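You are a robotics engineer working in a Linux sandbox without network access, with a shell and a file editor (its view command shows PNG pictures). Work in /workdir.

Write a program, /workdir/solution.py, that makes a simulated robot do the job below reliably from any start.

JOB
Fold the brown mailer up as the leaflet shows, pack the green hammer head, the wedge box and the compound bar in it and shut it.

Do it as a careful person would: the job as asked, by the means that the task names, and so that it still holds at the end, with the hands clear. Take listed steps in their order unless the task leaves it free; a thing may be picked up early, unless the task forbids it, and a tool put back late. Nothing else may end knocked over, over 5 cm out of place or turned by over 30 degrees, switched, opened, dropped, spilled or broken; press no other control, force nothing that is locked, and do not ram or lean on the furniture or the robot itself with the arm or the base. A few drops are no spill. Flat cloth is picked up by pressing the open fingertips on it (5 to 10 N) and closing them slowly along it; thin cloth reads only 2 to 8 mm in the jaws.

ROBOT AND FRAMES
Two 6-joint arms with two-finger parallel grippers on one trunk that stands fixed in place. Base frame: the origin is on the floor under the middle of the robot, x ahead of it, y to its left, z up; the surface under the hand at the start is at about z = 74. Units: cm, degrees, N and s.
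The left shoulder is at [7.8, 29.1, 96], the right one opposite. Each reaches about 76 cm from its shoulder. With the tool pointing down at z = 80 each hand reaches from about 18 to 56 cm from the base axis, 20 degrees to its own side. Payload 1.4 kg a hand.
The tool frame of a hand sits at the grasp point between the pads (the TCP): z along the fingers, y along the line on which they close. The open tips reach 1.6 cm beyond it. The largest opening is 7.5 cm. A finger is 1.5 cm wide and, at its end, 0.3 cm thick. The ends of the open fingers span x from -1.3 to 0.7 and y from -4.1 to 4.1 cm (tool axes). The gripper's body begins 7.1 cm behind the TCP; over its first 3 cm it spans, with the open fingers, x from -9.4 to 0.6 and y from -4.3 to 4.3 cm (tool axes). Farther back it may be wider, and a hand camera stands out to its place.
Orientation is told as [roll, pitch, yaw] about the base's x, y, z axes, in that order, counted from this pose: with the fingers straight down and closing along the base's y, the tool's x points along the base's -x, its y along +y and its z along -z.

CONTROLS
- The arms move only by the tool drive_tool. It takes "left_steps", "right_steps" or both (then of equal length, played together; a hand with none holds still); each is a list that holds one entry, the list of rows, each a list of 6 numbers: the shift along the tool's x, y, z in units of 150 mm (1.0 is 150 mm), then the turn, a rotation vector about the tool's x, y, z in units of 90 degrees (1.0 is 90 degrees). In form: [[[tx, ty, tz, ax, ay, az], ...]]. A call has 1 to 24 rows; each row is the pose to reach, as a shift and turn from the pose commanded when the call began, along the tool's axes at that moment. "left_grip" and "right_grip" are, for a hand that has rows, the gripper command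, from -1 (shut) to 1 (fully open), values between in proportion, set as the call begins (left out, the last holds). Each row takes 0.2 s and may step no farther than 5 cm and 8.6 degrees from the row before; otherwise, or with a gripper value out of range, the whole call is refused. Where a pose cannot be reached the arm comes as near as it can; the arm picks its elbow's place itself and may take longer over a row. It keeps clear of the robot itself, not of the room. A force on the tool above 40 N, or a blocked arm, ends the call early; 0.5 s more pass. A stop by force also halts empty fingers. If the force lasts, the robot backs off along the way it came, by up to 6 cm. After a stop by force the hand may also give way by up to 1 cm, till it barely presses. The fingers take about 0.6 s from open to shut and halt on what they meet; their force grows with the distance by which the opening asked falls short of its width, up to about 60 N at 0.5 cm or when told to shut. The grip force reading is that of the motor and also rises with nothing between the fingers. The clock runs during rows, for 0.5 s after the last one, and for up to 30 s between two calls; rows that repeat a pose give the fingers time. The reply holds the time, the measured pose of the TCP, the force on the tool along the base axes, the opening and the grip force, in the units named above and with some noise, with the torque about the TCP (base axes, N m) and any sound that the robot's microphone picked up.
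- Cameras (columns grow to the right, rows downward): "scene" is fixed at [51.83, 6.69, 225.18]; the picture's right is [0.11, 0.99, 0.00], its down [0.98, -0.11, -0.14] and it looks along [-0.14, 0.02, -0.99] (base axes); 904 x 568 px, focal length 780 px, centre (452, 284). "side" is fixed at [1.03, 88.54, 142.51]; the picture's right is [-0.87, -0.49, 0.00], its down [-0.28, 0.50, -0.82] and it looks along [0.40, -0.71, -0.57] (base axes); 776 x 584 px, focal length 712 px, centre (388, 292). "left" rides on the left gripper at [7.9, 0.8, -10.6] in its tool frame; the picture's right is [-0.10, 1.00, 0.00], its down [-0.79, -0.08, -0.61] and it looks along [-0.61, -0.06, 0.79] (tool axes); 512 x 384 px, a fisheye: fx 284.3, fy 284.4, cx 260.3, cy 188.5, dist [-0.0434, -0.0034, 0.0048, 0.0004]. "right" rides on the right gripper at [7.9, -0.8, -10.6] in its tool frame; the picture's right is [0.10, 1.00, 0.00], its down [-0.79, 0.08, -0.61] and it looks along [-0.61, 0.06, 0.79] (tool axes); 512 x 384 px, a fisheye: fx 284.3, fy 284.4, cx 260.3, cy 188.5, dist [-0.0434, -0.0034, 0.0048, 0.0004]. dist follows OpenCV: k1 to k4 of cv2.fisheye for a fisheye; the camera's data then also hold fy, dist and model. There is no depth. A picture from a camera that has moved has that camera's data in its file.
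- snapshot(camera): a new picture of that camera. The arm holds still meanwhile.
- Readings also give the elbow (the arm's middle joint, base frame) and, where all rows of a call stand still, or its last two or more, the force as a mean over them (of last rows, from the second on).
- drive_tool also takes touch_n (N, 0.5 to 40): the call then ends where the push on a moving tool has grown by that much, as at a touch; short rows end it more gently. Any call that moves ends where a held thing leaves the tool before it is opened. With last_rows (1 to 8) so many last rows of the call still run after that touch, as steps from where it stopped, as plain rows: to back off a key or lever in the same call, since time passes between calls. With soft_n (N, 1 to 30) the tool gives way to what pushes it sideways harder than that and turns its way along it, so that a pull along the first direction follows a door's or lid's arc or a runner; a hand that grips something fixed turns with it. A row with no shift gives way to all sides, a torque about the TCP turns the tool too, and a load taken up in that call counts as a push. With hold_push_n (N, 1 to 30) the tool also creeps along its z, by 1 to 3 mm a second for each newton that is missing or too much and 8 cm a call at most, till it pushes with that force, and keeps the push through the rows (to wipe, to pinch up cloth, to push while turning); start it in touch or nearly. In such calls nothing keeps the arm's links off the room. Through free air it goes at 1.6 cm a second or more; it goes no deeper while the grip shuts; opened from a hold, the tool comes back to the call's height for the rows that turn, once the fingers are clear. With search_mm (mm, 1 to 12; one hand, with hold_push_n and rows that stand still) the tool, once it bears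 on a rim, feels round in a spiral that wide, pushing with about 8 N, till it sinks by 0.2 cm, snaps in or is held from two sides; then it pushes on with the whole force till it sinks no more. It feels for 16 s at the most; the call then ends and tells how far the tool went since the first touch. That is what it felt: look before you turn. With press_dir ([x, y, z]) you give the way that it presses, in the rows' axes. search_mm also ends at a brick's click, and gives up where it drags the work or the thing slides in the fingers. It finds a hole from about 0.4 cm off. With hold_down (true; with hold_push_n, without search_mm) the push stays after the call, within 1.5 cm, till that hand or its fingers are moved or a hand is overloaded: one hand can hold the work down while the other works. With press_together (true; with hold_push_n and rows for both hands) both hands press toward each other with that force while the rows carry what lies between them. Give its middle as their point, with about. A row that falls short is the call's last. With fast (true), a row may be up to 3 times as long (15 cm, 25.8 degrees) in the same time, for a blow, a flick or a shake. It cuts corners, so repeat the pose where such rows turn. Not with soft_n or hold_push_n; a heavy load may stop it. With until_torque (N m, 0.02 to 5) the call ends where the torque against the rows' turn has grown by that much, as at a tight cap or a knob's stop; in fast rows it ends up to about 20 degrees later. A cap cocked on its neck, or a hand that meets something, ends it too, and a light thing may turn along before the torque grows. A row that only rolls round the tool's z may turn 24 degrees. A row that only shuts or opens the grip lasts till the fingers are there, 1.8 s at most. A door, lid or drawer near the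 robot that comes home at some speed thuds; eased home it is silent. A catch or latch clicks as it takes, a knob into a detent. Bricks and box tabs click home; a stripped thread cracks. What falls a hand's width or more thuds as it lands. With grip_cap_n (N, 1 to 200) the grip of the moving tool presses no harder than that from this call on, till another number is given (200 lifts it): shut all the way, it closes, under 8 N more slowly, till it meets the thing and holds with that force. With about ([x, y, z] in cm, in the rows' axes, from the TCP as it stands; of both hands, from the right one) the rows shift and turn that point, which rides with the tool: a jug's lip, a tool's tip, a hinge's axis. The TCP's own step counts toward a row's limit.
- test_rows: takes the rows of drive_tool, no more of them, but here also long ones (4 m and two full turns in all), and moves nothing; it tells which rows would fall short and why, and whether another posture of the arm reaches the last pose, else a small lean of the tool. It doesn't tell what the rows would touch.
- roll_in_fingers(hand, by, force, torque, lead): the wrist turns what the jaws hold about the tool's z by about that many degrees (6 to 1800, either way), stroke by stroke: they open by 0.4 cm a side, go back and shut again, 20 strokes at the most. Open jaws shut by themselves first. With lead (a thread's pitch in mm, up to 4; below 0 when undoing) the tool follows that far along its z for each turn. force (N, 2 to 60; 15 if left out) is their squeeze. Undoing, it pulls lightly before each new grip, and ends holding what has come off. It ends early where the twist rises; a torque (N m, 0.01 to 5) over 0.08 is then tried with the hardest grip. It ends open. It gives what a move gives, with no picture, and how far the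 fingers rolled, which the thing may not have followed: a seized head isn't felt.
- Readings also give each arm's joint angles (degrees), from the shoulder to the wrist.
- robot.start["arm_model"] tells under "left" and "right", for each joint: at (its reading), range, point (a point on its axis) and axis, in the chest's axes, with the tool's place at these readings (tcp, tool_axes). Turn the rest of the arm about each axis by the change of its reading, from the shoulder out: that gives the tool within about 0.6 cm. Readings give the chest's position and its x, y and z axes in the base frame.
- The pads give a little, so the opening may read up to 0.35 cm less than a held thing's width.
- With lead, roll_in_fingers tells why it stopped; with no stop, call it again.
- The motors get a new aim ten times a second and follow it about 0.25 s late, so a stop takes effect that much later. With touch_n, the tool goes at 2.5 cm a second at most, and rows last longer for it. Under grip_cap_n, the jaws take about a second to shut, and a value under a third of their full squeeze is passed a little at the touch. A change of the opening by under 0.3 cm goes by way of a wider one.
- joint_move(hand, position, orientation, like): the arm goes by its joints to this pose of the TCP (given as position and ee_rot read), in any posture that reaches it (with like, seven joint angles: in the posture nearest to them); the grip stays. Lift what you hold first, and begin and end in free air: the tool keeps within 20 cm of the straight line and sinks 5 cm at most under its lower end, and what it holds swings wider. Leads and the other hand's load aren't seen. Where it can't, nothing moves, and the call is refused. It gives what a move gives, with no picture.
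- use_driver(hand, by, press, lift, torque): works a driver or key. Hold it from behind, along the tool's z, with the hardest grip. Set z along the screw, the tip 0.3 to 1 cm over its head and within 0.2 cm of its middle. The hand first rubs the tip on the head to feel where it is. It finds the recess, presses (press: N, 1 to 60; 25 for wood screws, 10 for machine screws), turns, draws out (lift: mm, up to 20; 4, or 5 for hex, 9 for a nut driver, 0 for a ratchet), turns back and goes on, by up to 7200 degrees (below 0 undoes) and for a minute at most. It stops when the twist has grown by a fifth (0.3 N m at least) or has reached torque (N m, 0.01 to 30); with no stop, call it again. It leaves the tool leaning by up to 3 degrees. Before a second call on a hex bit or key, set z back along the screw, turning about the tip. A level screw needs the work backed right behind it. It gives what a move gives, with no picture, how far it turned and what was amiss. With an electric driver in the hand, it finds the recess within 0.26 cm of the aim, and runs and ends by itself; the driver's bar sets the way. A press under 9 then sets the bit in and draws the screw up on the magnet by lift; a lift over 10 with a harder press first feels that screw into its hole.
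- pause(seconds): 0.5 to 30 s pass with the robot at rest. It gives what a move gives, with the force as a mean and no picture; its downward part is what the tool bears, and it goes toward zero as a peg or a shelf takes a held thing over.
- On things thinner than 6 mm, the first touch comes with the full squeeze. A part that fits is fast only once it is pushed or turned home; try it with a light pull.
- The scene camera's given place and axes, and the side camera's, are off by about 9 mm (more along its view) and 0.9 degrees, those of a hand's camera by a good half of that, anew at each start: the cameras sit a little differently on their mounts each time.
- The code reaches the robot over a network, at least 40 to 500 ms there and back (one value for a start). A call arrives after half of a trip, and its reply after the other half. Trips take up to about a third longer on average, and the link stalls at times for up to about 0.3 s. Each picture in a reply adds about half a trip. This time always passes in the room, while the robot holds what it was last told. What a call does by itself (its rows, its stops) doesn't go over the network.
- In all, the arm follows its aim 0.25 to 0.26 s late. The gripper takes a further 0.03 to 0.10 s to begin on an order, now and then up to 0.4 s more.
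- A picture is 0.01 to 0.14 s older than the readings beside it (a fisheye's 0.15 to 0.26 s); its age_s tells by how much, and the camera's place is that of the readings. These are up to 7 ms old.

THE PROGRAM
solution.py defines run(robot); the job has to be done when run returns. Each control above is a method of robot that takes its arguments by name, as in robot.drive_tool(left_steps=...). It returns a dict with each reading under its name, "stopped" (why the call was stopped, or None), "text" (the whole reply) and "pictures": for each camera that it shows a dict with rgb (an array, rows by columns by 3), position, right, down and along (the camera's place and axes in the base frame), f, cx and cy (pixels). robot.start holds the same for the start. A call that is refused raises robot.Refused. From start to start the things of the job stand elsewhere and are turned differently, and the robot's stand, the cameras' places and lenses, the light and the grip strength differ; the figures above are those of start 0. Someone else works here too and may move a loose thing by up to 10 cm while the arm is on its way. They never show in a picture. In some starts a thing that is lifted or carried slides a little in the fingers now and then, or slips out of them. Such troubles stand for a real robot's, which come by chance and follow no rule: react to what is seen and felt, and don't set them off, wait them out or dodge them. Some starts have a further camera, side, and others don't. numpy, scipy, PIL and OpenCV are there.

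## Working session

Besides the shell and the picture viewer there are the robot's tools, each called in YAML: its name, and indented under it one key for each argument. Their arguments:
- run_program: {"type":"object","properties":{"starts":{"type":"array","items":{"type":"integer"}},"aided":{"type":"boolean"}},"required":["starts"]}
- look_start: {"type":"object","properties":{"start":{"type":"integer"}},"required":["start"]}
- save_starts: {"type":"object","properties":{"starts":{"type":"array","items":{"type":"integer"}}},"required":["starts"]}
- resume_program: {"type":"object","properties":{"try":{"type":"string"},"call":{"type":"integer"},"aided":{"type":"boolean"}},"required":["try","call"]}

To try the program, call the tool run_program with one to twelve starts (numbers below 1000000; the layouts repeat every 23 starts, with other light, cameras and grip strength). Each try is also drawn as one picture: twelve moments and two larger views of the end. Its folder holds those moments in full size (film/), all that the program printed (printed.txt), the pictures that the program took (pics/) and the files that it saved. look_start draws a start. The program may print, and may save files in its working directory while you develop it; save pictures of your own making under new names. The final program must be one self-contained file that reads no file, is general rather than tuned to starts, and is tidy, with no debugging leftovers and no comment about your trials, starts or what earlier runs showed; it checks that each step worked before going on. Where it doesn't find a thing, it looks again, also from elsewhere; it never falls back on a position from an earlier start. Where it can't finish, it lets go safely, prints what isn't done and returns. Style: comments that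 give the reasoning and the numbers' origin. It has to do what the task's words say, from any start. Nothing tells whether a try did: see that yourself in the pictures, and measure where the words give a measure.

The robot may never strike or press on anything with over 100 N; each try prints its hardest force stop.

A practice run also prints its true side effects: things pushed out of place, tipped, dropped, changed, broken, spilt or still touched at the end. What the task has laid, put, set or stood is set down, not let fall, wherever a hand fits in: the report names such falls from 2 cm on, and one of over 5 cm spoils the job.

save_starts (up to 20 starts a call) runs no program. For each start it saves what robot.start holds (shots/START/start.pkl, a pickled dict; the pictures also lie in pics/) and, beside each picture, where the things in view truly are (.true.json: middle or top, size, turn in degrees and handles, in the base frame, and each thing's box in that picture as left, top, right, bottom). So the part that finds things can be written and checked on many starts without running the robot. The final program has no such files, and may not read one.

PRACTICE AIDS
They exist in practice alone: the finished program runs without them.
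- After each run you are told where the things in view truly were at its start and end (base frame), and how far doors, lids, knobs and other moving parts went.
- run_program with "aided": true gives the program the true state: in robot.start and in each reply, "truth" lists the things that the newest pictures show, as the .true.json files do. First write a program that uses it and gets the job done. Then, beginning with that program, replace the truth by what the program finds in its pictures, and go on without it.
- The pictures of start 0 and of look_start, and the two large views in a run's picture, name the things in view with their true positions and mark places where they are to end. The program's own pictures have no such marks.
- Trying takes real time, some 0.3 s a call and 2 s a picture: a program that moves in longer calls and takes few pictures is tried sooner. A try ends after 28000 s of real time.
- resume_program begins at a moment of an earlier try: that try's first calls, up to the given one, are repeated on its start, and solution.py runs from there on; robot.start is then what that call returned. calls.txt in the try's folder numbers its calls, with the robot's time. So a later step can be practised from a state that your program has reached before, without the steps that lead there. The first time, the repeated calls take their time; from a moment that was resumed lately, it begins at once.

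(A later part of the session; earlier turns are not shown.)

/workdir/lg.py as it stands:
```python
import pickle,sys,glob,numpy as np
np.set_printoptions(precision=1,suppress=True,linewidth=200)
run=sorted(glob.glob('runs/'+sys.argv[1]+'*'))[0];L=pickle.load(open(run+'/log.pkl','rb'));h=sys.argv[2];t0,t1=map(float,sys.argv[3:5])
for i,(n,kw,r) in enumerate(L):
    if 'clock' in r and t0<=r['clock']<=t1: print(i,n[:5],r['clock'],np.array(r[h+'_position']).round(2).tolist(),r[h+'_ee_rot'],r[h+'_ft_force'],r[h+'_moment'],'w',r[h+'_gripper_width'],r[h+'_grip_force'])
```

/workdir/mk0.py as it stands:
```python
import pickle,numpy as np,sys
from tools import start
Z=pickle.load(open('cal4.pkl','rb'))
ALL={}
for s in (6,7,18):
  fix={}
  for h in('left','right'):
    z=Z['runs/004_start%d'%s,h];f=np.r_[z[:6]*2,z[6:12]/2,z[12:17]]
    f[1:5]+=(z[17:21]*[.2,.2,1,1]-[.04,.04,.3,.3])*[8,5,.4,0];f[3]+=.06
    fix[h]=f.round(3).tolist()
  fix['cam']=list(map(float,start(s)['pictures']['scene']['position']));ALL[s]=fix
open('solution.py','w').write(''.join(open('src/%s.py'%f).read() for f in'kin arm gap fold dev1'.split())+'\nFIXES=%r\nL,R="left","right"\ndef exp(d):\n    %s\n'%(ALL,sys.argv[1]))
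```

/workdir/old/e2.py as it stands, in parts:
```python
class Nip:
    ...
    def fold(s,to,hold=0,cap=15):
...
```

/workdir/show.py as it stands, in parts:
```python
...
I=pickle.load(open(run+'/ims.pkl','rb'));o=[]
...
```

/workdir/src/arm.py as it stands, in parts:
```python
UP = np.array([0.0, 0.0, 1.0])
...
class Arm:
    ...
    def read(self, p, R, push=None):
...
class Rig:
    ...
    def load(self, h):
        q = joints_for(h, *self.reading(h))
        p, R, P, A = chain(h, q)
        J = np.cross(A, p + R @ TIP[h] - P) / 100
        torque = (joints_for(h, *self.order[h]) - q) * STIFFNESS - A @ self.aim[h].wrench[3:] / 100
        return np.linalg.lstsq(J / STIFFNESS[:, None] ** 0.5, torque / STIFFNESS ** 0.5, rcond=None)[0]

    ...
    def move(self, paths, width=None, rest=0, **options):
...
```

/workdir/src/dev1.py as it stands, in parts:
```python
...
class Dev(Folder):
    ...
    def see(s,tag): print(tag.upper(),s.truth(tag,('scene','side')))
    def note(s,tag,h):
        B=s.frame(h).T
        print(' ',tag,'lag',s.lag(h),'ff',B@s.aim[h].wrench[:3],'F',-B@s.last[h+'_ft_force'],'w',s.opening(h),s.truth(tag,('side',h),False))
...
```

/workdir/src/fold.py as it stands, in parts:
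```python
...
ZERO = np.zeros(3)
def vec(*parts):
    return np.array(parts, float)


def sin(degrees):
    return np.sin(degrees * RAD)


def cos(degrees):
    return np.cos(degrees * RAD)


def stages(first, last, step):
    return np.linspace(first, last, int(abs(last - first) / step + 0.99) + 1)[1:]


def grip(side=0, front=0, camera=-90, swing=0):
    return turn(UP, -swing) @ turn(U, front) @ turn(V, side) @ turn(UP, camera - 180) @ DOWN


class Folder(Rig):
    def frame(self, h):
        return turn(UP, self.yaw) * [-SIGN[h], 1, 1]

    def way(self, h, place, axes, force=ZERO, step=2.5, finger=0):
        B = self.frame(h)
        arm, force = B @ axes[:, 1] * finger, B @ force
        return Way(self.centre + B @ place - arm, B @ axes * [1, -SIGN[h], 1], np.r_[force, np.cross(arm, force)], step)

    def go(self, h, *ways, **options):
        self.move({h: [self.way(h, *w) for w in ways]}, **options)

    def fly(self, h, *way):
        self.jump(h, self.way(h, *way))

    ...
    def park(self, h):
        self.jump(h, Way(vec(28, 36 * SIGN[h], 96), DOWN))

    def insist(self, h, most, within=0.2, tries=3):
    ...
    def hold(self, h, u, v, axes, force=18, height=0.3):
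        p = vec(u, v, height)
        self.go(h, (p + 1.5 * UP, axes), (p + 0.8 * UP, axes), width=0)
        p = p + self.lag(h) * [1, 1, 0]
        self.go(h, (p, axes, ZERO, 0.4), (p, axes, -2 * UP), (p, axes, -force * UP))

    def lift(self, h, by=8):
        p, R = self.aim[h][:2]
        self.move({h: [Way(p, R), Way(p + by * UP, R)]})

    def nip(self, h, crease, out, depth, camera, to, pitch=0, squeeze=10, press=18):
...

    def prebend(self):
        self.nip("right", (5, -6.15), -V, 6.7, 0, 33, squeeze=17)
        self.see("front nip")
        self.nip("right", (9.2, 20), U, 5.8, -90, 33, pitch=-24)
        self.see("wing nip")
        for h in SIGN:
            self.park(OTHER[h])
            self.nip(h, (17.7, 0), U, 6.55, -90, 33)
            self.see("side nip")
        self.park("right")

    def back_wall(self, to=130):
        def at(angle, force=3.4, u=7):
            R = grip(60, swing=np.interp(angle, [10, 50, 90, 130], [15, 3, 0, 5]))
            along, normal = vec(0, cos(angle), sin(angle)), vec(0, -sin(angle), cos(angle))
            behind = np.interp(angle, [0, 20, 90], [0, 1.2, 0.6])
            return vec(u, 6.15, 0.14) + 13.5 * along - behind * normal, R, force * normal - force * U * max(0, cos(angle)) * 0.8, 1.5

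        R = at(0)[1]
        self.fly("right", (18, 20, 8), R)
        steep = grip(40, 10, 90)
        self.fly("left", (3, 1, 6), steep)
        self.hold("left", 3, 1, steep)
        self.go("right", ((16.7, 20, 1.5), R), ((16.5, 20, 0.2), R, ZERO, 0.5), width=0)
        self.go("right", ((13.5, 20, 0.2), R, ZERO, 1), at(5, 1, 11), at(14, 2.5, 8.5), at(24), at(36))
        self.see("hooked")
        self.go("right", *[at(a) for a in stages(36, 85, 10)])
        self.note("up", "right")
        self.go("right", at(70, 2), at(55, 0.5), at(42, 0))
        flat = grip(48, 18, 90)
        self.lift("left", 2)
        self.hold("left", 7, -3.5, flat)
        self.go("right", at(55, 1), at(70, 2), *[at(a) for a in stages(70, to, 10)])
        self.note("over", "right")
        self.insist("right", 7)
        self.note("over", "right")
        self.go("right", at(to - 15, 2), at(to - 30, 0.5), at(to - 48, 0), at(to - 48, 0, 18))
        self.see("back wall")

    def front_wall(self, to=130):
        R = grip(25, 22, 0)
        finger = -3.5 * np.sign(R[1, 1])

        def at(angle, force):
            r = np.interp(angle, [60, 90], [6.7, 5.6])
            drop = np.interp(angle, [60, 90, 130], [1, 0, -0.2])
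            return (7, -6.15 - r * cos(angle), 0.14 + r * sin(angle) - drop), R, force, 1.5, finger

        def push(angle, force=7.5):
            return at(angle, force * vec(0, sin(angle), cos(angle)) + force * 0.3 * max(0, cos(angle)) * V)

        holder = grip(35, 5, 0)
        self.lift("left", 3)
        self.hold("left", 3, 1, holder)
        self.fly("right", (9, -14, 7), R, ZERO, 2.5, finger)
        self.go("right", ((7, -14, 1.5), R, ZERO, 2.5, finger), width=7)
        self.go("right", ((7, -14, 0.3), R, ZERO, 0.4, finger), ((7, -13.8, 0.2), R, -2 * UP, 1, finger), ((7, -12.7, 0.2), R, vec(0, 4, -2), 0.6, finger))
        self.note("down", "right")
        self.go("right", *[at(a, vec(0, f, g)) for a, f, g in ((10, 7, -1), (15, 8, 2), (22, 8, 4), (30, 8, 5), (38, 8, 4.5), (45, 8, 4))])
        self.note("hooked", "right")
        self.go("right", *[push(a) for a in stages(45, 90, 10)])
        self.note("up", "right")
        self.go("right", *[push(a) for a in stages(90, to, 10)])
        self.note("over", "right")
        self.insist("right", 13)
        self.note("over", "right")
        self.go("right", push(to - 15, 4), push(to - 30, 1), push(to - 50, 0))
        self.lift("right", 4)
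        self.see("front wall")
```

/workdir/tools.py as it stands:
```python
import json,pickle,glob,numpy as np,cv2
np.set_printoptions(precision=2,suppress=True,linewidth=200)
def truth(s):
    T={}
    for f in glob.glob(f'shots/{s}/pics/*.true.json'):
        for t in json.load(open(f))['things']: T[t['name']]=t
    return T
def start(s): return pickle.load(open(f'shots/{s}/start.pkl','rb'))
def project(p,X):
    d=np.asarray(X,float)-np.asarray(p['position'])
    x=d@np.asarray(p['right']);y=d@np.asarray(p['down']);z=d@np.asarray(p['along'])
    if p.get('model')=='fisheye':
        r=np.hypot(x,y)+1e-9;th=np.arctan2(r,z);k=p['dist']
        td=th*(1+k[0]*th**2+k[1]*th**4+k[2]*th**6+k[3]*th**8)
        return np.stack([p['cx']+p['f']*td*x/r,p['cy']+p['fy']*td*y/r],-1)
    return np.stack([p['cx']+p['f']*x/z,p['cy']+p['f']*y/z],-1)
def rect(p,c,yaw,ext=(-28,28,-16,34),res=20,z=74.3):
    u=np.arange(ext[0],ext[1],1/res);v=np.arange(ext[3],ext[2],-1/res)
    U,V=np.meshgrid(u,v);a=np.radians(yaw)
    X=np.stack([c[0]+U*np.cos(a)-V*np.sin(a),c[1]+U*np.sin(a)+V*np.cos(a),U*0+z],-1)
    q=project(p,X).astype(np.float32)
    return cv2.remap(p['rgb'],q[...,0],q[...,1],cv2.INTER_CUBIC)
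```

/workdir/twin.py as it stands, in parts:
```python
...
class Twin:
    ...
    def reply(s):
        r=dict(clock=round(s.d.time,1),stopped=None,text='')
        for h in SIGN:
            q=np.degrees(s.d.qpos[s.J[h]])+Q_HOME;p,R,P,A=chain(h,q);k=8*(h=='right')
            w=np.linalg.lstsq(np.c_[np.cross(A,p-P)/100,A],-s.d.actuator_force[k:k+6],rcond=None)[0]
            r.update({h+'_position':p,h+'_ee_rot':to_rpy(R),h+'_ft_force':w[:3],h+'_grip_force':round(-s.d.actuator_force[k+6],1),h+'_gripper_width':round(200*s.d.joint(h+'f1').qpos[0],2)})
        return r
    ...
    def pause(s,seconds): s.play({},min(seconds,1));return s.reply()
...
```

```bash
cd /workdir && python3 - <<'E'
s=open('src/fold.py').read()
a=s.index("    def prebend");b=s.index("    def front_wall")
s=s[:a]+s[b:]+'''
    def back_wall(self, to=130):
        def at(angle, force=4, u=7):
            R = grip(60, swing=np.interp(angle, [10, 50, 95, 130], [15, 5, -8, -5]))
            along, normal = vec(0, cos(angle), sin(angle)), vec(0, -sin(angle), cos(angle))
            behind = np.interp(angle, [0, 20, 90], [0, 1.2, 0.6])
            r = np.interp(angle, [10, 30, 60, 90], [13.5, 11.5, 11.5, 14])
            return vec(u, 6.15, 0.14) + r * along - behind * normal, R, force * normal - force * U * max(0, cos(angle)) * 0.8, 1.5

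        self.nip("right", (9.2, 20), U, 5.8, -90, 33, pitch=-24)
        self.see("wing nip")
        R = at(0)[1]
        self.fly("right", (18, 20, 8), R)
        steep = grip(15, 5, 0)
        self.fly("left", (1, 0, 10), steep)
        self.go("left", width=0, rest=1)
        self.hold("left", 1, 0, steep)
        self.go("right", ((16.7, 20, 1.5), R), ((16.5, 20, 0.2), R, ZERO, 0.5), width=0)
        self.go("right", ((13.5, 20, 0.2), R, ZERO, 1), at(5, 1, 11), at(14, 2.5, 8.5), at(24), at(36))
        self.see("hooked")
        self.go("right", *[at(a) for a in stages(36, 95, 10)])
        self.note("up", "right")
        self.go("right", at(80, 2), at(65, 0.5), at(52, 0))
        self.note("down", "right")
        flat = grip(34, 5, -150)
        self.lift("left", 9)
        self.fly("left", (16, -0.5, 10), flat)
        self.hold("left", 14.5, -0.5, flat)
        self.go("right", at(65, 1), at(80, 2), at(95, 3.2, 4), *[at(a, 3.2, 2) for a in stages(95, to, 10)])
        self.note("over", "right")
        self.insist("right", 7)
        self.note("over", "right")
        self.go("right", at(to - 15, 2, 2), at(to - 30, 0.5, 4), at(to - 48, 0), at(to - 48, 0, 18))
        self.lift("left", 9)
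        self.see("back wall")
'''
s=s.replace('''        holder = grip(35, 5, 0)
        self.lift("left", 3)
        self.hold("left", 3, 1, holder)
        self.fly("right", (9, -14, 7), R, ZERO, 2.5, finger)
''','''        self.nip("right", (5, -6.15), -V, 6.7, 0, 33, squeeze=17)
        self.see("front nip")
        self.go("right", ((7, -14, 5), R, ZERO, 2.5, finger), width=7)
        holder = grip(35, 0, 0)
        self.fly("left", (3, 1, 6), holder)
        self.hold("left", 3, 1, holder)
''').replace('''        self.lift("right", 4)
''','''        self.lift("right", 5)
        self.lift("left", 9)
        self.park("left")
''')
open('src/fold.py','w').write(s)
E
python3 mk0.py "d.park(L);d.park(R)
    if d.twin: d.nip=lambda *a,**k:d.fly(R,(7,-9,9),grip(0,0,0)) if a[1][1]<0 else 0
    d.front_wall();d.back_wall()" && python3 dry.py c=41.8,-.3 yaw=-93 set=fw:9.5,rlw:12
```

```text
FRONT NIP t5 (41.8 -0.3 -93 0) fw=9 rlw=12
         | 
  down lag [-0.1 -0.2 -0.2] ff [ 0.  4. -2.] F [-0.9  5.8 -2.7] w 7.01 t14 (41.8 -0.3 -93 0) 
        L f0:floor=5 R f0:fw=3 R f0:table=28 | 
  hooked lag [-1.5 -1.   0.2] ff [0. 8. 4.] F [-2.3  6.5  6.3] w 7.03 t16 (42.8 -0.8 -88 2) bw=2 fw=33
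        L f0:floor=14 R f0:fw=8 R f0:table=3 | 
  up lag [-2.5  0.1  1.1] ff [0.  7.5 0. ] F [-4.3  8.9  1.7] w 7.03 t17 (44.2 -1 -81 0) bw=0 fw=51
        L f0:floor=14 R f0:fw=8 | 
  over lag [-2.9  3.8  3.1] ff [-0.   5.7 -4.8] F [-3.6 11.7 -3.2] w 7.03 t18 (45.2 -0.4 -77 0) fw=24
        L f0:floor=16 R f0:fw=11 | 
  over lag [-0.3 -1.3 -0.4] ff [-6.1  5.6 -0. ] F [-7.5  3.8  2.1] w 7.02 t20 (46.4 0.7 -71 0) fw=68
        L f0:floor=26 R f0:fw=15 | 
FRONT WALL t27 (46.1 0.6 -71 0) fw=30
        L f0:floor=16 R f0:fw=6 | hand=2.0
WING NIP t27 (46.1 0.6 -71 0) 
         | 
FAIL ValueError('out of reach right [ 70.9 -11.3  82.8]') [('back_wall', 381), ('fly', 278), ('jump', 172), ('read', 124)]
FAIL t27 (46.1 0.6 -71 0) 
         | 
real 5 s
```

```bash
cd /workdir && python3 - <<'E'
s=open('src/fold.py').read()
a=s.index("    def front_wall");b=s.index("    def back_wall")
s=s[:a]+'''    def front_wall(self, to=130):
        h = "right"

        def at(angle, r, lean, side=0, press=0, step=2.5):
            R = grip(side, lean, 0)
            return (4, -6.15 - r * cos(angle), 0.14 + r * sin(angle)), R, -press * UP, step

        self.nip(h, (4, -6.15), -V, 6.7, 0, 33, squeeze=17)
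        self.see("front nip")
        R = grip(0, 22, 0)
        finger = -1.6 * np.sign(R[1, 1])
        self.go(h, ((4, -13.6, 3), R, ZERO, 2.5, finger), ((4, -13.6, 1.5), R, ZERO, 1.5, finger), width=3.2)
        self.go(h, ((4, -13.6, 0.1), R, ZERO, 0.4, finger), ((4, -13.4, 0.1), R, -3 * UP, 1, finger), ((4, -12.1, 0.1), R, vec(0, 2.5, -4), 0.5, finger))
        self.note("down", h)
        self.go(h, width=0, grip_cap_n=12, rest=1)
        self.note("shut", h)
        self.go(h, *[at(a, 5.6, 22, step=0.5) for a in (10, 20, 30)])
        self.note("lift", h)
        self.go(h, *[at(a, 5.6, 22, press=a / 20) for a in (40, 50, 60, 68)], width=0, grip_cap_n=200)
        self.note("up", h)
        self.go(h, *[at(a, 5.6, 90 - a, press=5) for a in stages(68, 118, 7)])
        self.note("over", h)
        self.go(h, *[at(a, 5.6, 90 - a) for a in stages(118, 75, 7)])
        self.go(h, at(75, 5.6, 15), at(75, 5.6, 15), at(75, 2.5, 15, 15, step=1), width=3)
        self.see("regrip")
        self.go(h, width=0, rest=1)
        for to in (115, 125, 135):
            self.go(h, at(85, 2.5, 5, 15), at(85, 2.5, 5, 15), *[at(a, 2.5, 90 - a, 15, 6) for a in stages(85, to, 7)], width=0)
            self.note("over", h)
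            self.go(h, *[at(a, 2.5, 90 - a, 15) for a in stages(to, 85, 7)])
            self.go(h, width=4, rest=1)
            self.see("front wall")
        self.lift(h, 8)

'''+s[b:]
open('src/fold.py','w').write(s)
E
python3 mk0.py "d.park(L);d.park(R)
    if d.twin: d.nip=lambda *a,**k:d.fly(R,(7,-9,9),grip(0,0,0)) if a[1][1]<0 else 0
    d.front_wall();d.back_wall()" && python3 dry.py c=37.3,-3.6 yaw=-98 set=fw:9.5,rlw:12
```

```text
FRONT NIP t5 (37.3 -3.6 -98 0) fw=9 rlw=12
         | 
  down lag [0.3 0.3 0. ] ff [ 0.   2.5 -4. ] F [ 0.4  3.9 -4.5] w 3.2 t9 (37.3 -3.6 -98 0) 
        R f0:table=10 | !!bodyr=-0.1
  shut lag [ 0.2 -0.3 -0. ] ff [ 0.   2.5 -4. ] F [ 0.7  2.5 -2.7] w 1.96 t9 (38.4 -3.9 -98 0) fw=11
        R f0:fw=12 | bodyr=1.6
  lift lag [-0.  -0.1  0. ] ff [0. 0. 0.] F [-0.5  1.3  1.2] w 1.32 t11 (37.7 -4 -98 4) bw=3 fw=18
        R f0:fw=12 | !!bodyr=0.4
  up lag [-0.4  0.1  0.3] ff [ 0.   0.  -3.4] F [-0.2  2.  -0.9] w 0.65 t13 (39.6 -4.4 -97 6) bw=5 fw=33
        R f0:fw=52 | bodyr=1.5
  over lag [-0.  -0.4  1.5] ff [ 0.  0. -5.] F [-2.1  2.6  0.3] w -0.09 t15 (44.9 -5.1 -98 0) bw=-0 fw=15
        R f0:fw=61 | 
REGRIP t19 (44.9 -5.1 -98 0) 
         | 
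  over lag [-0.5 -0.1  1.8] ff [ 0.  0. -6.] F [-1.5  3.5 -0. ] w -0.09 t22 (44.9 -5.1 -98 0) 
         | 
FRONT WALL t24 (44.9 -5.1 -98 0) 
         | 
  over lag [-0.4  0.   1.7] ff [ 0.  0. -6.] F [-3.   6.7 -1.5] w -0.09 t27 (44.9 -5.1 -98 0) 
        R f0:floor=2 | 
FRONT WALL t29 (44.9 -5.1 -98 0) 
        R f0:floor=1 | 
FAIL ValueError('LIMIT right [40.6 -9.  77.2] [ 23.  79.  37.  90.  59. -62.]') [('front_wall', 362), ('go', 275), ('move', 190), ('read', 130)]
FAIL t29 (44.9 -5.1 -98 0) 
         | 
real 4 s
```

```bash
cd /workdir && python3 - <<'E'
s=open('src/fold.py').read()
s=s.replace("        R = grip(0, 22, 0)\n","        lam = 22 if self.centre[0] > 40 else 15\n        R = grip(0, lam, 0)\n").replace("5.6, 22,","5.6, lam,")
s=s.replace("2.5, 15, 15,","3.5, 15, 25,").replace("2.5, 5, 15)","3, 5, 30)").replace("2.5, 90 - a, 15","3, 90 - a, 30")
open('src/fold.py','w').write(s)
E
python3 mk0.py "d.park(L);d.park(R);d.front_wall();d.back_wall()"
```

```text
(no output)
```

run_program:
  starts: [6,18]
  aided: true

```text
start 6: the program ran to its end; ended at 31 s after 26 calls; force stops 0; side effects: none; picture: runs/023_start6/film.png
truly, at the start (base frame, cm): brown mailer middle [41.8, -0.3, 74.1], turned -93.0 degrees; green hammer head middle [30.8, 34.7, 75.1], turned -45.0 degrees; brown mailer inside top [42.2, -0.3, 74.3], turned -93.0 degrees; wedge box middle [40.8, -37.6, 74.9], turned 99.0 degrees; compound bar middle [51.2, -18.5, 74.9], turned -165.0 degrees; brown mailer left front ear middle [33.0, 12.8, 74.1], turned to -0.0 degrees (shut 90.0, open 0.0); brown mailer front wall middle [32.3, 0.1, 74.1], turned to 0.0 degrees (shut 90.0, open 0.0); brown mailer left outer wall middle [42.4, 13.4, 74.1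], turned to 0.0 degrees (shut 90.0, open 0.0); brown mailer left wall top middle [42.6, 17.0, 74.1], turned to 0.0 degrees (shut 90.0, open 0.0); brown mailer left inner wall middle [42.7, 20.7, 74.1], turned to 0.0 degrees (shut 90.0, open 0.0); brown mailer right front ear middle [31.8, -12.6, 74.1], turned to -0.0 degrees (shut 90.0, open 0.0); brown mailer left back ear middle [51.7, 12.0, 74.1], turned to 0.0 degrees (shut 90.0, open 0.0); brown mailer back wall middle [51.3, -0.8, 74.1], turned to -0.0 degrees (shut 90.0, open 0.0); brown mailer right wall top middle [41.0, -17.7, 74.1], turned to 0.0 degrees (shut 90.0, open 0.0); brown mailer right inner wall middle [40.8, -21.3, 74.1], turned to 0.0 degrees (shut 90.0, open 0.0); brown mailer right outer wall middle [41.2, -14.0, 74.1], turned to 0.0 degrees (shut 90.0, open 0.0)
truly, at the end (base frame, cm): brown mailer middle [42.5, -0.7, 74.2], turned -93.0 degrees; green hammer head middle [30.8, 34.7, 75.1], turned -45.0 degrees; brown mailer inside top [42.9, -0.8, 74.3], turned -93.0 degrees; wedge box middle [40.8, -37.6, 74.9], turned 99.0 degrees; compound bar middle [51.8, -18.9, 74.9], turned -168.0 degrees; brown mailer front wall middle [33.2, -0.2, 75.0], turned to 14.0 degrees (shut 90.0, open 0.0); brown mailer right front ear middle [32.5, -12.9, 74.9], turned to 0.0 degrees (shut 90.0, open 0.0); brown mailer right outer wall middle [41.7, -14.4, 74.2], turned to -0.0 degrees (shut 90.0, open 0.0); brown mailer left front ear middle [34.0, 12.5, 74.9], turned to 0.0 degrees (shut 90.0, open 0.0); brown mailer right wall top middle [41.5, -18.1, 74.2], turned to 0.0 degrees (shut 90.0, open 0.0); brown mailer right inner wall middle [41.3, -21.7, 74.2], turned to -0.0 degrees (shut 90.0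, open 0.0); brown mailer left outer wall middle [43.3, 12.9, 74.2], turned to 0.0 degrees (shut 90.0, open 0.0); brown mailer back wall middle [52.0, -1.3, 74.2], turned to -0.1 degrees (shut 90.0, open 0.0); brown mailer right back ear middle [51.1, -14.0, 74.2], turned to 0.2 degrees (shut 90.0, open 0.0); brown mailer left wall top middle [43.6, 16.6, 74.2], turned to -0.0 degrees (shut 90.0, open 0.0); brown mailer left back ear middle [52.6, 11.4, 74.2], turned to 0.0 degrees (shut 90.0, open 0.0)
truly, parts that move: brown mailer left front ear turns from 90 (shut) to 0 (open) degrees: -0 at the start, -0 to -0 on the way, 0 at the end; brown mailer front wall turns from 90 (shut) to 0 (open) degrees: 0 at the start, 0 to 33.5 on the way, 14 at the end; brown mailer left outer wall turns from 90 (shut) to 0 (open) degrees: 0 at the start, 0 to 0.1 on the way, 0 at the end; brown mailer left wall top turns from 90 (shut) to 0 (open) degrees: 0 at the start, 0 to 0 on the way, -0 at the end; brown mailer left inner wall turns from 90 (shut) to 0 (open) degrees: 0 at the start, 0 to 0 on the way, 0 at the end; brown mailer right front ear turns from 90 (shut) to 0 (open) degrees: -0 at the start, -0 to -0 on the way, 0 at the end; brown mailer left back ear turns from 90 (shut) to 0 (open) degrees: 0 at the start, 0 to 0 on the way, 0 at the end; brown mailer back wall turns from 90 (shut) to 0 (open) degrees: -0 at the start, -0.1 to -0 on the way, -0.1 at the end
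  nip lag [0.3 0.4 0.1] ff [  0.   0. -18.] F [ -0.3   1.7 -17.1] w 6.33 t16 (41.6 -0.3 -93 0) fw=34
FRONT NIP t20 (41.6 -0.3 -93 0) fw=10
  down lag [ 0.1 -0.   0. ] ff [-0.   2.5 -4. ] F [-1.4  1.2 -0.4] w 3.17 t25 (41.7 -0.3 -93 0) 
  shut lag [ 0.3 -0.7 -0.2] ff [-0.   2.5 -4. ] F [ 0.3  1.5 -2.5] w 1.81 t28 (43 -0.6 -94 0) fw=13
   >> stopped in row 7 (right hand): the held thing left the tool; the commanded pose is now the measured one
FAIL Stopped('stopped in row 7 (right hand): the held thing left the tool; the commanded pose is now the  [('front_wall', 352), ('go', 275), ('move', 209)]
FAIL t30 (42.5 -0.7 -93 0)

start 18: the program ran to its end; ended at 85 s after 66 calls; force stops 0; side effects: post box lid is still touched; post box right dust is still touched; picture: runs/023_start18/film.png
truly, at the start (base frame, cm): brown mailer middle [37.3, -3.6, 74.1], turned -98.0 degrees; green hammer head middle [37.7, 41.1, 75.1], turned 177.0 degrees; brown mailer inside top [37.7, -3.7, 74.3], turned -98.0 degrees; wedge box middle [49.4, -35.2, 74.9], turned -61.0 degrees; compound bar middle [31.2, -35.1, 74.9], turned -4.0 degrees; brown mailer left front ear middle [29.7, 10.3, 74.1], turned to -0.0 degrees (shut 90.0, open 0.0); brown mailer left outer wall middle [39.1, 10.0, 74.1], turned to 0.0 degrees (shut 90.0, open 0.0); brown mailer left wall top middle [39.6, 13.6, 74.1], turned to 0.0 degrees (shut 90.0, open 0.0); brown mailer front wall middle [27.9, -2.3, 74.1], turned to 0.0 degrees (shut 90.0, open 0.0); brown mailer left inner wall middle [40.1, 17.2, 74.1], turned to 0.0 degrees (shut 90.0, open 0.0); brown mailer left back ear middle [48.3, 7.8, 74.1], turned to 0.0 degrees (shut 90.0, open 0.0); brown mailer back wall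 middle [46.7, -4.9, 74.1], turned to -0.0 degrees (shut 90.0, open 0.0); brown mailer right front ear middle [26.3, -15.0, 74.1], turned to -0.0 degrees (shut 90.0, open 0.0); brown mailer right outer wall middle [35.4, -17.2, 74.1], turned to 0.0 degrees (shut 90.0, open 0.0); brown mailer left lid wing middle [57.6, 5.4, 74.1], turned to 0.0 degrees (shut 90.0, open 0.0); brown mailer lid middle [56.0, -6.2, 74.1], turned to -0.0 degrees (shut 90.0, open 0.0)
truly, at the end (base frame, cm): brown mailer middle [42.6, -0.1, 74.2], turned -97.0 degrees; green hammer head middle [37.7, 41.1, 75.1], turned 177.0 degrees; brown mailer inside top [43.0, -0.1, 74.3], turned -97.0 degrees; wedge box middle [49.4, -35.2, 74.9], turned -61.0 degrees; compound bar middle [31.2, -35.1, 74.9], turned -4.0 degrees; brown mailer right lid wing middle [59.9, -14.1, 74.5], turned to 9.0 degrees (shut 90.0, open 0.0); brown mailer right back ear middle [50.3, -13.9, 74.2], turned to 0.7 degrees (shut 90.0, open 0.0); brown mailer lid middle [61.3, -2.5, 74.1], turned to 0.0 degrees (shut 90.0, open 0.0); brown mailer tuck flap middle [70.2, -3.7, 74.2], turned to 0.2 degrees (shut 90.0, open 0.0); brown mailer back wall middle [52.1, -1.3, 74.2], turned to -0.1 degrees (shut 90.0, open 0.0); brown mailer right outer wall middle [40.9, -13.7, 74.2], turned to 0.0 degrees (shut 90.0, open 0.0); brown mailer right wall top middle [40.4, -17.3, 74.2], turned to 0.1 degrees (shut 90.0, open 0.0); brown mailer right inner wall middle [39.9, -20.9, 74.2], turned to 0.1 degrees (shut 90.0, open 0.0); brown mailer left lid wing middle [62.9, 9.1, 74.2], turned to 0.1 degrees (shut 90.0, open 0.0); brown mailer right front ear middle [34.0, -11.8, 77.2], turned to 0.0 degrees (shut 90.0, open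 0.0); brown mailer left back ear middle [53.6, 11.4, 74.2], turned to 0.1 degrees (shut 90.0, open 0.0)
truly, parts that move: brown mailer left front ear turns from 90 (shut) to 0 (open) degrees: -0 at the start, -0 to -0 on the way, -0 at the end; brown mailer left outer wall turns from 90 (shut) to 0 (open) degrees: 0 at the start, -0.1 to 0.3 on the way, 0.1 at the end; brown mailer left wall top turns from 90 (shut) to 0 (open) degrees: 0 at the start, 0 to 0 on the way, 0 at the end; brown mailer front wall turns from 90 (shut) to 0 (open) degrees: 0 at the start, 0 to 132.4 on the way, 72.9 at the end; brown mailer left inner wall turns from 90 (shut) to 0 (open) degrees: 0 at the start, 0 to 0 on the way, 0 at the end; brown mailer left back ear turns from 90 (shut) to 0 (open) degrees: 0 at the start, 0 to 0.1 on the way, 0.1 at the end; brown mailer back wall turns from 90 (shut) to 0 (open) degrees: -0 at the start, -0.1 to 4.1 on the way, -0.1 at the end; brown mailer right front ear turns from 90 (shut) to 0 (open) degrees: -0 at the start, -0 to -0 on the way, 0 at the end
  nip lag [0.2 0.1 0.4] ff [  0.   0. -18.] F [  2.   -0.  -15.9] w 5.36 t17 (37.1 -3.6 -98 0) fw=7
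FRONT NIP t21 (37.1 -3.6 -98 0) 
  down lag [0.  0.4 0.1] ff [ 0.   2.5 -4. ] F [-1.9  4.2 -3.8] w 3.2 t26 (37.1 -3.6 -98 0) 
  shut lag [ 0.1 -0.9 -0.2] ff [ 0.   2.5 -4. ] F [ 1.1  0.9 -2.9] w 2.04 t32 (38.8 -3.9 -98 0) fw=9
  lift lag [-0.1 -0.1  0.1] ff [0. 0. 0.] F [-0.4  1.4  0.8] w 1.41 t36 (37.5 -4 -98 4) bw=2 fw=17
  up lag [-0.3  0.5  0.8] ff [ 0.   0.  -3.4] F [-0.8  1.2  0. ] w 0.73 t38 (39.5 -4.2 -98 6) bw=4 fw=24
  over lag [ 0.1 -0.7 -0.9] ff [ 0.  0. -5.] F [-1.   2.6 -9.7] w 0.56 t41 (41.7 -4.2 -98 0) bw=-0 fw=78
REGRIP t47 (39.7 -4 -98 0) fw=40
  over lag [ 1.5 -2.4 -2.3] ff [ 0.  0. -6.] F [  0.1  -0.4 -14.4] w 0.24 t52 (41.8 -2.9 -98 0) fw=110
FRONT WALL t56 (41.9 -3 -98 0) fw=57
  over lag [ 1.  -1.8 -1.4] ff [ 0.  0. -6.] F [  0.9   0.  -10.3] w 0.25 t59 (43.4 -1.4 -98 0) fw=120
FRONT WALL t63 (42.7 -1.4 -97 0) fw=67
  over lag [ 0.5 -0.9 -0.6] ff [ 0.  0. -6.] F [-1.7  4.  -9.2] w 0.23 t67 (43.2 0.1 -97 0) fw=132
FRONT WALL t72 (42.6 0.1 -97 0) fw=73
FAIL ValueError('out of reach right [ 60.2 -13.6  76.2]') [('back_wall', 378), ('nip', 328), ('go', 275), ('move', 190), ('read', 124)]
FAIL t84 (42.6 -0.1 -97 0) rlw=9
```

```bash
cd /workdir && python3 lg.py 023_start18 right 46 75 | cut -c1-150; grep -n "" runs/023_start18/calls.txt | sed -n '55,63p' | cut -c1-100
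cat > e4.py <<'E'
d.park(L)
    H=grip(35,0,0);d.fly(L,(4,4.5,9),H);d.hold(L,4,4.5,H)
    def at(a,f=0): return (3,-6.15-5.4*cos(a)-.4*sin(a),.14+5.4*sin(a)-.3*cos(a)),grip(25,np.interp(a,[70,120],[25,12]),0),f*vec(0,sin(a),cos(a)),1.2
    d.fly(R,(3,-12,10),at(60)[1]);d.go(R,at(55),width=0)
    for to,t in((130,0),(130,0),(130,0),(130,30),(150,0),(165,0),(178,0),(178,20)):
        d.go(R,*[at(a,np.interp(a,[75,110],[0,8])) for a in stages(70,to,12)]);d.insist(R,16,tries=2)
        if t: d.last=d.robot.pause(seconds=t)
        d.note('over',R)
        d.go(R,*[at(a,np.interp(a,[to-50,to],[0,7])) for a in stages(to,55,15)]);d.see('rest')
    d.last=d.robot.pause(seconds=30);d.see('later')
E
python3 mk0.py "$(cat e4.py)" && python3 dry.py c=42.6,.1 yaw=-97 set=fw:73 | head -20
```

```text
33 drive 46.8 [29.19, -7.39, 78.62] [-15.7, -22.6, 85.3] [0.2, 1.2, 0.0] [-0.07, 0.03, -0.01] w 3.03 0.1
36 drive 48.9 [30.96, -6.51, 80.42] [-21.2, -25.0, 87.5] [-3.1, -0.2, 6.8] [-0.45, -0.19, -0.16] w 0.24 59.8
37 drive 51.5 [36.94, -7.26, 80.16] [24.6, -27.8, 67.5] [0.4, 0.0, 14.4] [-0.5, 0.02, -0.12] w 0.24 59.6
40 drive 54.3 [34.13, -6.77, 80.49] [-8.0, -32.1, 83.5] [-1.5, -2.1, 13.0] [-0.21, 0.01, 0.09] w 0.24 60.3
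41 drive 55.5 [33.16, -7.58, 78.85] [-5.4, -29.6, 82.1] [0.2, 0.0, 0.7] [0.04, 0.02, 0.06] w 4.03 0.0
44 drive 59.0 [38.96, -6.76, 79.03] [35.9, -23.6, 63.6] [0.1, 0.9, 10.3] [-0.36, -0.04, 0.04] w 0.25 60.5
47 drive 62.1 [35.33, -6.08, 79.66] [-5.2, -30.7, 82.2] [1.0, -0.3, 7.5] [-0.06, 0.06, 0.03] w 0.25 59.8
48 drive 63.3 [35.25, -6.45, 79.24] [-5.2, -29.6, 81.9] [0.7, -0.1, 2.0] [0.04, 0.03, 0.04] w 3.94 0.4
51 drive 67.3 [39.36, -5.69, 77.96] [47.5, -18.3, 61.1] [-4.2, -1.2, 9.2] [-0.25, 0.0, -0.04] w 0.23 59.7
54 drive 70.8 [35.52, -5.02, 79.03] [-3.8, -29.5, 82.4] [1.8, 1.0, 4.9] [-0.18, 0.1, 0.05] w 0.24 59.7
55 drive 72.0 [35.75, -5.2, 78.84] [-4.6, -29.0, 82.4] [0.4, 0.8, 0.4] [0.03, 0.04, 0.0] w 4.02 0.0
58 drive 74.7 [35.47, -5.63, 86.03] [-4.0, -27.9, 82.1] [-0.8, -0.8, -1.2] [0.08, -0.04, 0.01] w 4.02 0.0
55:55 70.8 s drive_tool
56:56 72.0 s drive_tool
57:57 72.3 s snapshot
58:58 72.7 s snapshot
59:59 74.7 s drive_tool
60:60 76.5 s joint_move
61:61 77.8 s drive_tool
62:62 79.9 s drive_tool
63:63 81.5 s drive_tool
  over lag [-0.   0.2  0. ] ff [-0.3  6.9 -6. ] F [-1.3  9.  -6.1] w -0.09 t13 (42.6 0.1 -97 0) fw=129
        L f0:floor=7 R f0:fw=9 | 
REST t15 (42.6 0.1 -97 0) fw=89
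        L f0:floor=5 R f0:fw=8 | 
  over lag [ 0.1 -0.3 -0.2] ff [-0.5  5.7 -6.2] F [-1.7  7.6 -6.3] w -0.09 t18 (42.6 0.1 -97 0) fw=131
        L f0:floor=8 R f0:fw=8 | 
REST t21 (42.7 0.1 -97 0) fw=92
        L f0:floor=8 R f0:fw=8 | 
  over lag [ 0.1 -0.4 -0.3] ff [-0.4  5.5 -6.1] F [-1.7  7.4 -6.1] w -0.09 t24 (42.7 0.1 -97 0) fw=132
        L f0:floor=9 R f0:fw=8 | 
REST t27 (42.7 0.1 -97 0) fw=92
        L f0:floor=10 R f0:fw=7 | 
  over lag [ 0.1 -0.4 -0.3] ff [-0.4  5.3 -6.1] F [-1.8  7.1 -6.2] w -0.09 t31 (42.7 0.1 -97 0) fw=132
        L f0:floor=9 R f0:fw=7 | 
REST t34 (42.7 0.1 -97 0) fw=92
        L f0:floor=10 R f0:fw=7 | 
  over lag [ 0.2 -0.2 -0.5] ff [ -2.6   6.7 -13.7] F [ -4.1   9.  -15.5] w -0.09 t37 (42.7 0.1 -97 0) fw=147 lfe=-5 rfe=-5
        L f0:floor=9 R f0:fw=16 | 
REST t40 (42.7 0.1 -97 0) fw=108 lfe=0 rfe=0
        L f0:floor=10 R f0:fw=16 | 
```

resume_program:
  try: "023_start18"
  call: 59
  aided: true

```text
start 18: the program ran to its end; ended at 248 s after 78 calls; force stops 0; side effects: post box is still touched; post box front is still touched; picture: runs/024_start18/film.png
truly, at the start (base frame, cm): brown mailer middle [37.3, -3.6, 74.1], turned -98.0 degrees; green hammer head middle [37.7, 41.1, 75.1], turned 177.0 degrees; brown mailer inside top [37.7, -3.7, 74.3], turned -98.0 degrees; wedge box middle [49.4, -35.2, 74.9], turned -61.0 degrees; compound bar middle [31.2, -35.1, 74.9], turned -4.0 degrees; brown mailer left front ear middle [29.7, 10.3, 74.1], turned to -0.0 degrees (shut 90.0, open 0.0); brown mailer left outer wall middle [39.1, 10.0, 74.1], turned to 0.0 degrees (shut 90.0, open 0.0); brown mailer left wall top middle [39.6, 13.6, 74.1], turned to 0.0 degrees (shut 90.0, open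 0.0); brown mailer front wall middle [27.9, -2.3, 74.1], turned to 0.0 degrees (shut 90.0, open 0.0); brown mailer left inner wall middle [40.1, 17.2, 74.1], turned to 0.0 degrees (shut 90.0, open 0.0); brown mailer left back ear middle [48.3, 7.8, 74.1], turned to 0.0 degrees (shut 90.0, open 0.0); brown mailer back wall middle [46.7, -4.9, 74.1], turned to -0.0 degrees (shut 90.0, open 0.0); brown mailer right front ear middle [26.3, -15.0, 74.1], turned to -0.0 degrees (shut 90.0, open 0.0); brown mailer right outer wall middle [35.4, -17.2, 74.1], turned to 0.0 degrees (shut 90.0, open 0.0); brown mailer left lid wing middle [57.6, 5.4, 74.1], turned to 0.0 degrees (shut 90.0, open 0.0); brown mailer lid middle [56.0, -6.2, 74.1], turned to -0.0 degrees (shut 90.0, open 0.0)
truly, at the end (base frame, cm): brown mailer middle [42.7, 0.2, 74.1], turned -97.0 degrees; green hammer head middle [37.7, 41.1, 75.1], turned 177.0 degrees; brown mailer inside top [43.1, 0.1, 74.3], turned -97.0 degrees; wedge box middle [49.4, -35.2, 74.9], turned -61.0 degrees; compound bar middle [31.2, -35.1, 74.9], turned -4.0 degrees; brown mailer front wall middle [34.5, 1.1, 76.8], turned to 52.3 degrees (shut 90.0, open 0.0); brown mailer back wall middle [52.1, -1.0, 74.1], turned to 0.0 degrees (shut 90.0, open 0.0); brown mailer right front ear middle [33.0, -11.5, 76.7], turned to -1.1 degrees (shut 90.0, open 0.0); brown mailer left back ear middle [53.5, 11.7, 74.2], turned to 0.1 degrees (shut 90.0, open 0.0); brown mailer left outer wall middle [44.3, 13.8, 74.2], turned to 0.0 degrees (shut 90.0, open 0.0); brown mailer left wall top middle [44.7, 17.4, 74.2], turned to -0.0 degrees (shut 90.0, open 0.0); brown mailer left front ear middle [36.1, 13.8, 76.7], turned to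 -1.1 degrees (shut 90.0, open 0.0); brown mailer right outer wall middle [41.0, -13.4, 74.2], turned to 0.0 degrees (shut 90.0, open 0.0); brown mailer lid middle [61.4, -2.1, 74.2], turned to -0.0 degrees (shut 90.0, open 0.0); brown mailer left lid wing middle [62.8, 9.5, 74.2], turned to 0.0 degrees (shut 90.0, open 0.0); brown mailer left inner wall middle [45.2, 21.0, 74.2], turned to -0.0 degrees (shut 90.0, open 0.0)
truly, parts that move: brown mailer left front ear turns from 90 (shut) to 0 (open) degrees: -0 at the start, -3.2 to -0 on the way, -1.1 at the end; brown mailer left outer wall turns from 90 (shut) to 0 (open) degrees: 0 at the start, -0.1 to 0.3 on the way, 0 at the end; brown mailer left wall top turns from 90 (shut) to 0 (open) degrees: 0 at the start, 0 to 0 on the way, -0 at the end; brown mailer front wall turns from 90 (shut) to 0 (open) degrees: 0 at the start, 0 to 136.1 on the way, 52.3 at the end; brown mailer left inner wall turns from 90 (shut) to 0 (open) degrees: 0 at the start, 0 to 0 on the way, -0 at the end; brown mailer left back ear turns from 90 (shut) to 0 (open) degrees: 0 at the start, 0 to 0.1 on the way, 0.1 at the end; brown mailer back wall turns from 90 (shut) to 0 (open) degrees: -0 at the start, -0.1 to 4.1 on the way, 0 at the end; brown mailer right front ear turns from 90 (shut) to 0 (open) degrees: -0 at the start, -3.2 to -0 on the way, -1.1 at the end
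  over lag [ 0.1 -0.9 -0.4] ff [-1.   1.4 -4.2] F [ 3.4 -1.3 -3.2] w 0.0 t90 (42.6 0.1 -97 0) fw=134 lfe=-2 rfe=-2
REST t94 (42.6 0.1 -97 0) fw=78
  over lag [ 0.1  0.  -0. ] ff [ 0.2 -0.6  1.3] F [-2.4  1.1  0.5] w 0.0 t99 (42.6 0.1 -97 0) 
REST t103 (42.6 0.1 -97 0) fw=53
  over lag [-0.  -0.1  0.1] ff [0.3 0.  0.5] F [0.1 0.4 0.6] w 0.0 t108 (42.6 0.1 -97 0) fw=62
REST t112 (42.6 0.1 -97 0) fw=53
  over lag [0.  0.  0.1] ff [-0.4 -0.3  0.1] F [-0.4  1.  -0.2] w 0.0 t148 (42.6 0.1 -97 0) fw=62
REST t152 (42.6 0.1 -97 0) fw=53
  over lag [ 0.1 -0.1 -0.2] ff [ 0.3 -0.9  2.1] F [ 3.4 -3.4  1.4] w 0.0 t157 (42.6 0.1 -97 0) fw=62
REST t162 (42.6 0.1 -97 0) fw=53
  over lag [-0.2  0.3  0.9] ff [-1.   0.4 -1.9] F [ 0.3 -0.7  1.1] w 0.0 t167 (42.6 0.1 -97 0) fw=62
REST t172 (42.6 0.1 -97 0) fw=53
  over lag [-1.5  1.   0.3] ff [ -5.1   4.4 -14.5] F [ -8.    7.1 -19.7] w 0.0 t178 (42.6 0.1 -97 0) fw=62
REST t184 (42.6 0.1 -97 0) fw=53
  over lag [-1.5  1.1  0.2] ff [ -5.2   4.4 -14.5] F [ -6.8   5.4 -19.4] w 0.0 t210 (42.7 0.2 -97 0) fw=62
REST t216 (42.7 0.2 -97 0) fw=53
LATER t247 (42.7 0.2 -97 0)
```

```bash
cd /workdir && cat show.py; python3 lg.py 024_start18 right 80 104 | cut -c1-130; cat > mont.py <<'E'
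import pickle,sys,glob,cv2,numpy as np
run=sorted(glob.glob('runs/'+sys.argv[1]+'*'))[0];I=pickle.load(open(run+'/ims.pkl','rb'));print([(i,x[0],x[1][0]) for i,x in enumerate(I)] if len(sys.argv)<3 else '')
if len(sys.argv)>2:
  out=[]
  for i in eval(sys.argv[2]):
    tag,c,p,cen=I[i];im=p['rgb']
    if c=='side':
        d=cen+[0,0,6]-np.array(p['position']);z=d@p['along'];x,y=p['cx']+p['f']*(d@p['right'])/z,p['cy']+p['f']*(d@p['down'])/z;k=400/(p['f']*50/z)
        im=cv2.warpAffine(im,np.array([[k,0,200-k*x],[0,k,150-k*y]]),(400,300),flags=cv2.INTER_CUBIC)
    else: im=cv2.resize(im,(400,300),interpolation=cv2.INTER_AREA)
    im=((im/255)**.7*255).astype(np.uint8);cv2.putText(im,'%d %s'%(i,tag),(4,16),0,.5,(255,255,0),1,cv2.LINE_AA);out.append(im)
  n=3 if len(out)!=4 else 2
  while len(out)%n: out.append(out[0]*0)
  cv2.imwrite('v/a.png',np.vstack([np.hstack(out[i:i+n]) for i in range(0,len(out),n)])[...,::-1])
E
python3 mont.py 024 "range(6)"
```

```text
from tools import *
import sys
run=sorted(glob.glob('runs/*'))[-1] if len(sys.argv)<2 or sys.argv[1]=='-' else glob.glob('runs/'+sys.argv[1]+'*')[0]
I=pickle.load(open(run+'/ims.pkl','rb'));o=[]
if len(sys.argv)>2: I=eval('I['+sys.argv[2]+']')
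for tag,c,p,cen in I:
    im=p['rgb'];im=(255*np.clip(im/np.percentile(im,99.5),0,1)**.7).astype(np.uint8)
    if c in('side','scene'):
        u=project(p,cen+[3,0,7]);r=p['f']*27/np.linalg.norm(p['position']-cen);k=200/r
        im=cv2.warpAffine(im,np.array([[k,0,200-k*u[0]],[0,k,150-k*u[1]]]),(400,300),flags=cv2.INTER_CUBIC)
    else: im=cv2.resize(im[::-1,::-1],(400,300),interpolation=cv2.INTER_AREA)
    cv2.putText(im,tag,(4,16),0,.55,(255,255,0),1,cv2.LINE_AA);o.append(im)
n=4
while len(o)%n:o.append(o[0]*0)
cv2.imwrite('v/a.png',np.vstack([np.hstack(o[i:i+n]) for i in range(0,len(o),n)])[...,::-1])
5 drive 80.1 [35.45, -5.61, 86.03] [-4.1, -27.9, 82.1] [0.0, -0.2, -1.1] [0.01, -0.01, -0.01] w 4.02 0.2
6 drive 82.3 [35.46, -5.61, 86.04] [-4.1, -27.9, 82.1] [0.8, -0.1, -0.8] [-0.01, -0.05, 0.02] w 4.02 0.0
7 joint 83.5 [29.86, -2.18, 85.36] [-27.1, -22.0, 91.2] [2.0, 2.1, 0.5] [-0.03, 0.02, 0.04] w 4.02 0.2
8 drive 85.5 [32.16, -2.48, 79.89] [-27.4, -22.2, 90.9] [-0.7, 0.6, 1.2] [-0.03, 0.01, -0.01] w 0.0 43.2
9 drive 87.8 [40.24, -3.73, 80.25] [-15.8, -23.0, 85.3] [-2.1, 1.6, 2.8] [0.0, -0.02, 0.02] w 0.0 43.1
10 drive 88.7 [40.14, -3.65, 80.2] [-15.4, -23.1, 85.3] [-0.8, -0.1, 4.5] [-0.01, 0.03, 0.03] w 0.0 43.4
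11 drive 89.8 [39.69, -3.35, 80.12] [-14.3, -23.6, 85.6] [1.7, 3.2, 3.2] [-0.06, -0.02, -0.08] w 0.0 42.7
14 drive 93.5 [32.23, -2.38, 79.68] [-26.8, -21.9, 91.1] [1.5, 0.5, 0.3] [-0.03, 0.04, 0.02] w 0.0 43.1
17 drive 96.6 [40.95, -4.66, 79.67] [-17.1, -21.7, 84.8] [-3.4, -2.3, 0.5] [-0.03, 0.01, -0.07] w 0.0 42.9
18 drive 97.8 [38.98, -3.38, 79.47] [-13.0, -22.6, 85.6] [2.8, 2.3, -1.4] [0.04, -0.06, 0.07] w 0.0 43.2
19 drive 98.9 [38.83, -3.24, 79.83] [-12.7, -23.2, 85.7] [-1.4, -2.2, -0.5] [0.04, -0.04, 0.04] w 0.0 43.7
22 drive 102.7 [32.73, -2.49, 80.04] [-28.0, -22.0, 90.9] [3.5, 2.8, -0.3] [-0.02, 0.08, -0.01] w 0.0 42.8
```

View /workdir/v/a.png

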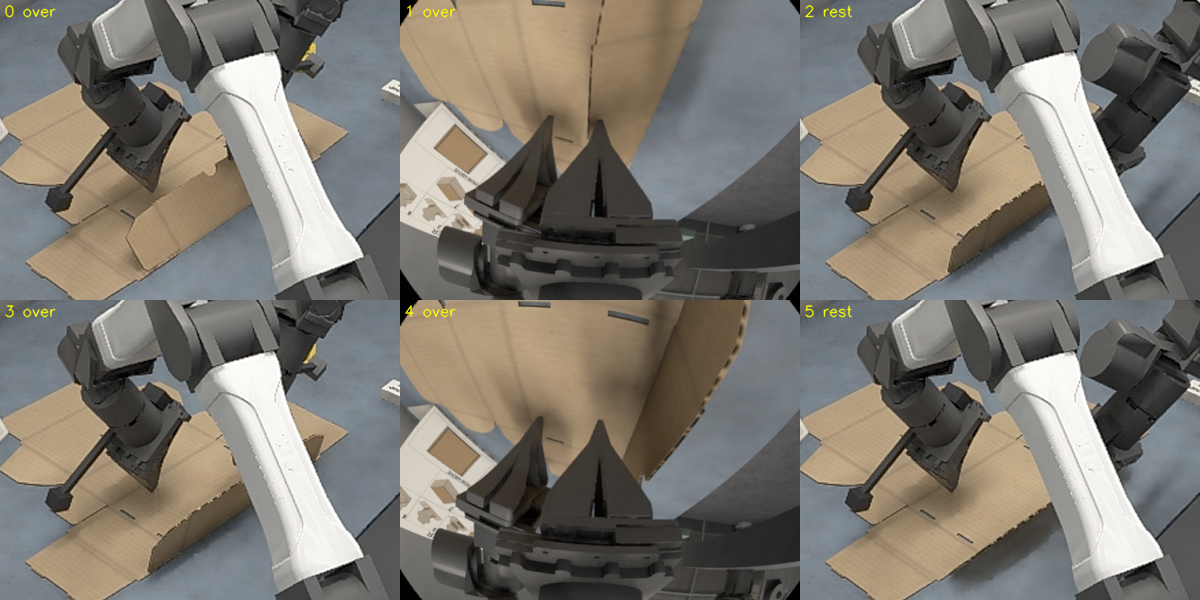

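```bash
cd /workdir && cat > e4.py <<'E'
d.park(L)
    def at(a,r=2.5,f=0,m=0,o=ZERO):
        w=d.way(R,vec(4,-6.15-r*cos(a),.14+r*sin(a))+o,grip(28,90-a,0),-f*UP)
        return w._replace(wrench=w.wrench+np.r_[0,0,0,d.frame(R)@(-m*U)])
    d.move({R:[at(75,8),at(75)]},width=4);d.go(R,width=0,rest=1)
    d.move({R:[at(75,o=vec(4,-4,0))]});d.go(R,width=3,rest=1);d.see('moved')
    for to,t in((132,0),(132,0),(132,0),(132,30),(132,30),(145,0),(155,0)):
        d.move({R:[at(80)]});d.go(R,width=0,rest=1)
        d.move({R:[at(a,f=np.interp(a,[80,110],[0,4]),m=np.interp(a,[80,130],[0,30])) for a in stages(80,to,7)]})
        if t: d.last=d.robot.pause(seconds=t)
        d.note('over',R);print(d.last['right_moment'])
        d.move({R:[at(100),at(92)]});d.go(R,width=5,rest=1);d.shown={};d.see('rest')
    d.last=d.robot.pause(seconds=30);d.shown={};d.see('later')
E
python3 mk0.py "$(cat e4.py)" && python3 dry.py c=42.6,.1 yaw=-97 set=fw:73 | grep -v "^\[" | tail -12; sed -i "s/r.update({h+'_position':p,/r.update({h+'_moment':w[3:],h+'_position':p,/" twin.py;python3 dry.py c=42.6,.1 yaw=-97 set=fw:73 | grep -v "^\[" | tail -8
```

```text
MOVED t8 (38.5 -3.3 -97 0) fw=73
        R f0:fw=6 R f1:fw=7 R f2:fw=5 | 
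  over lag [ 0.1 -0.1 -0.1] ff [ 0.  0. -4.] F [-0.7  3.8 -4.8] w 0.27 t13 (38.5 -3.3 -97 0) fw=132
        R f0:fw=9 R f1:fw=8 R f2:fw=8 | 
FAIL KeyError('right_moment') []
FAIL t13 (38.5 -3.3 -97 0) 
         | 
real 3 s
  over lag [-0.1  0.3 -0.3] ff [ 0.  0. -4.] F [-2.1  6.1 -5.7] w 0.26 t52 (37.9 -3.4 -97 1) fw=144 lfe=-2 rfe=-2
        R f0:fw=10 R f1:fw=8 R f2:fw=9 | limr=2.7
REST t55 (37.2 -3.3 -98 0) fw=105
        R f0:fw=10 R f1:fw=8 R f2:fw=10 | 
FAIL ValueError('LIMIT right [33.9 -7.7 75.8] [ 21.  87.  44. 101.  38. -70.]') [('move', 190), ('read', 130)]
FAIL t56 (36.6 -3.2 -98 14) fw=95
        R f0:fw=8 R f1:fw=5 R f2:fw=5 | 
real 14 s
```

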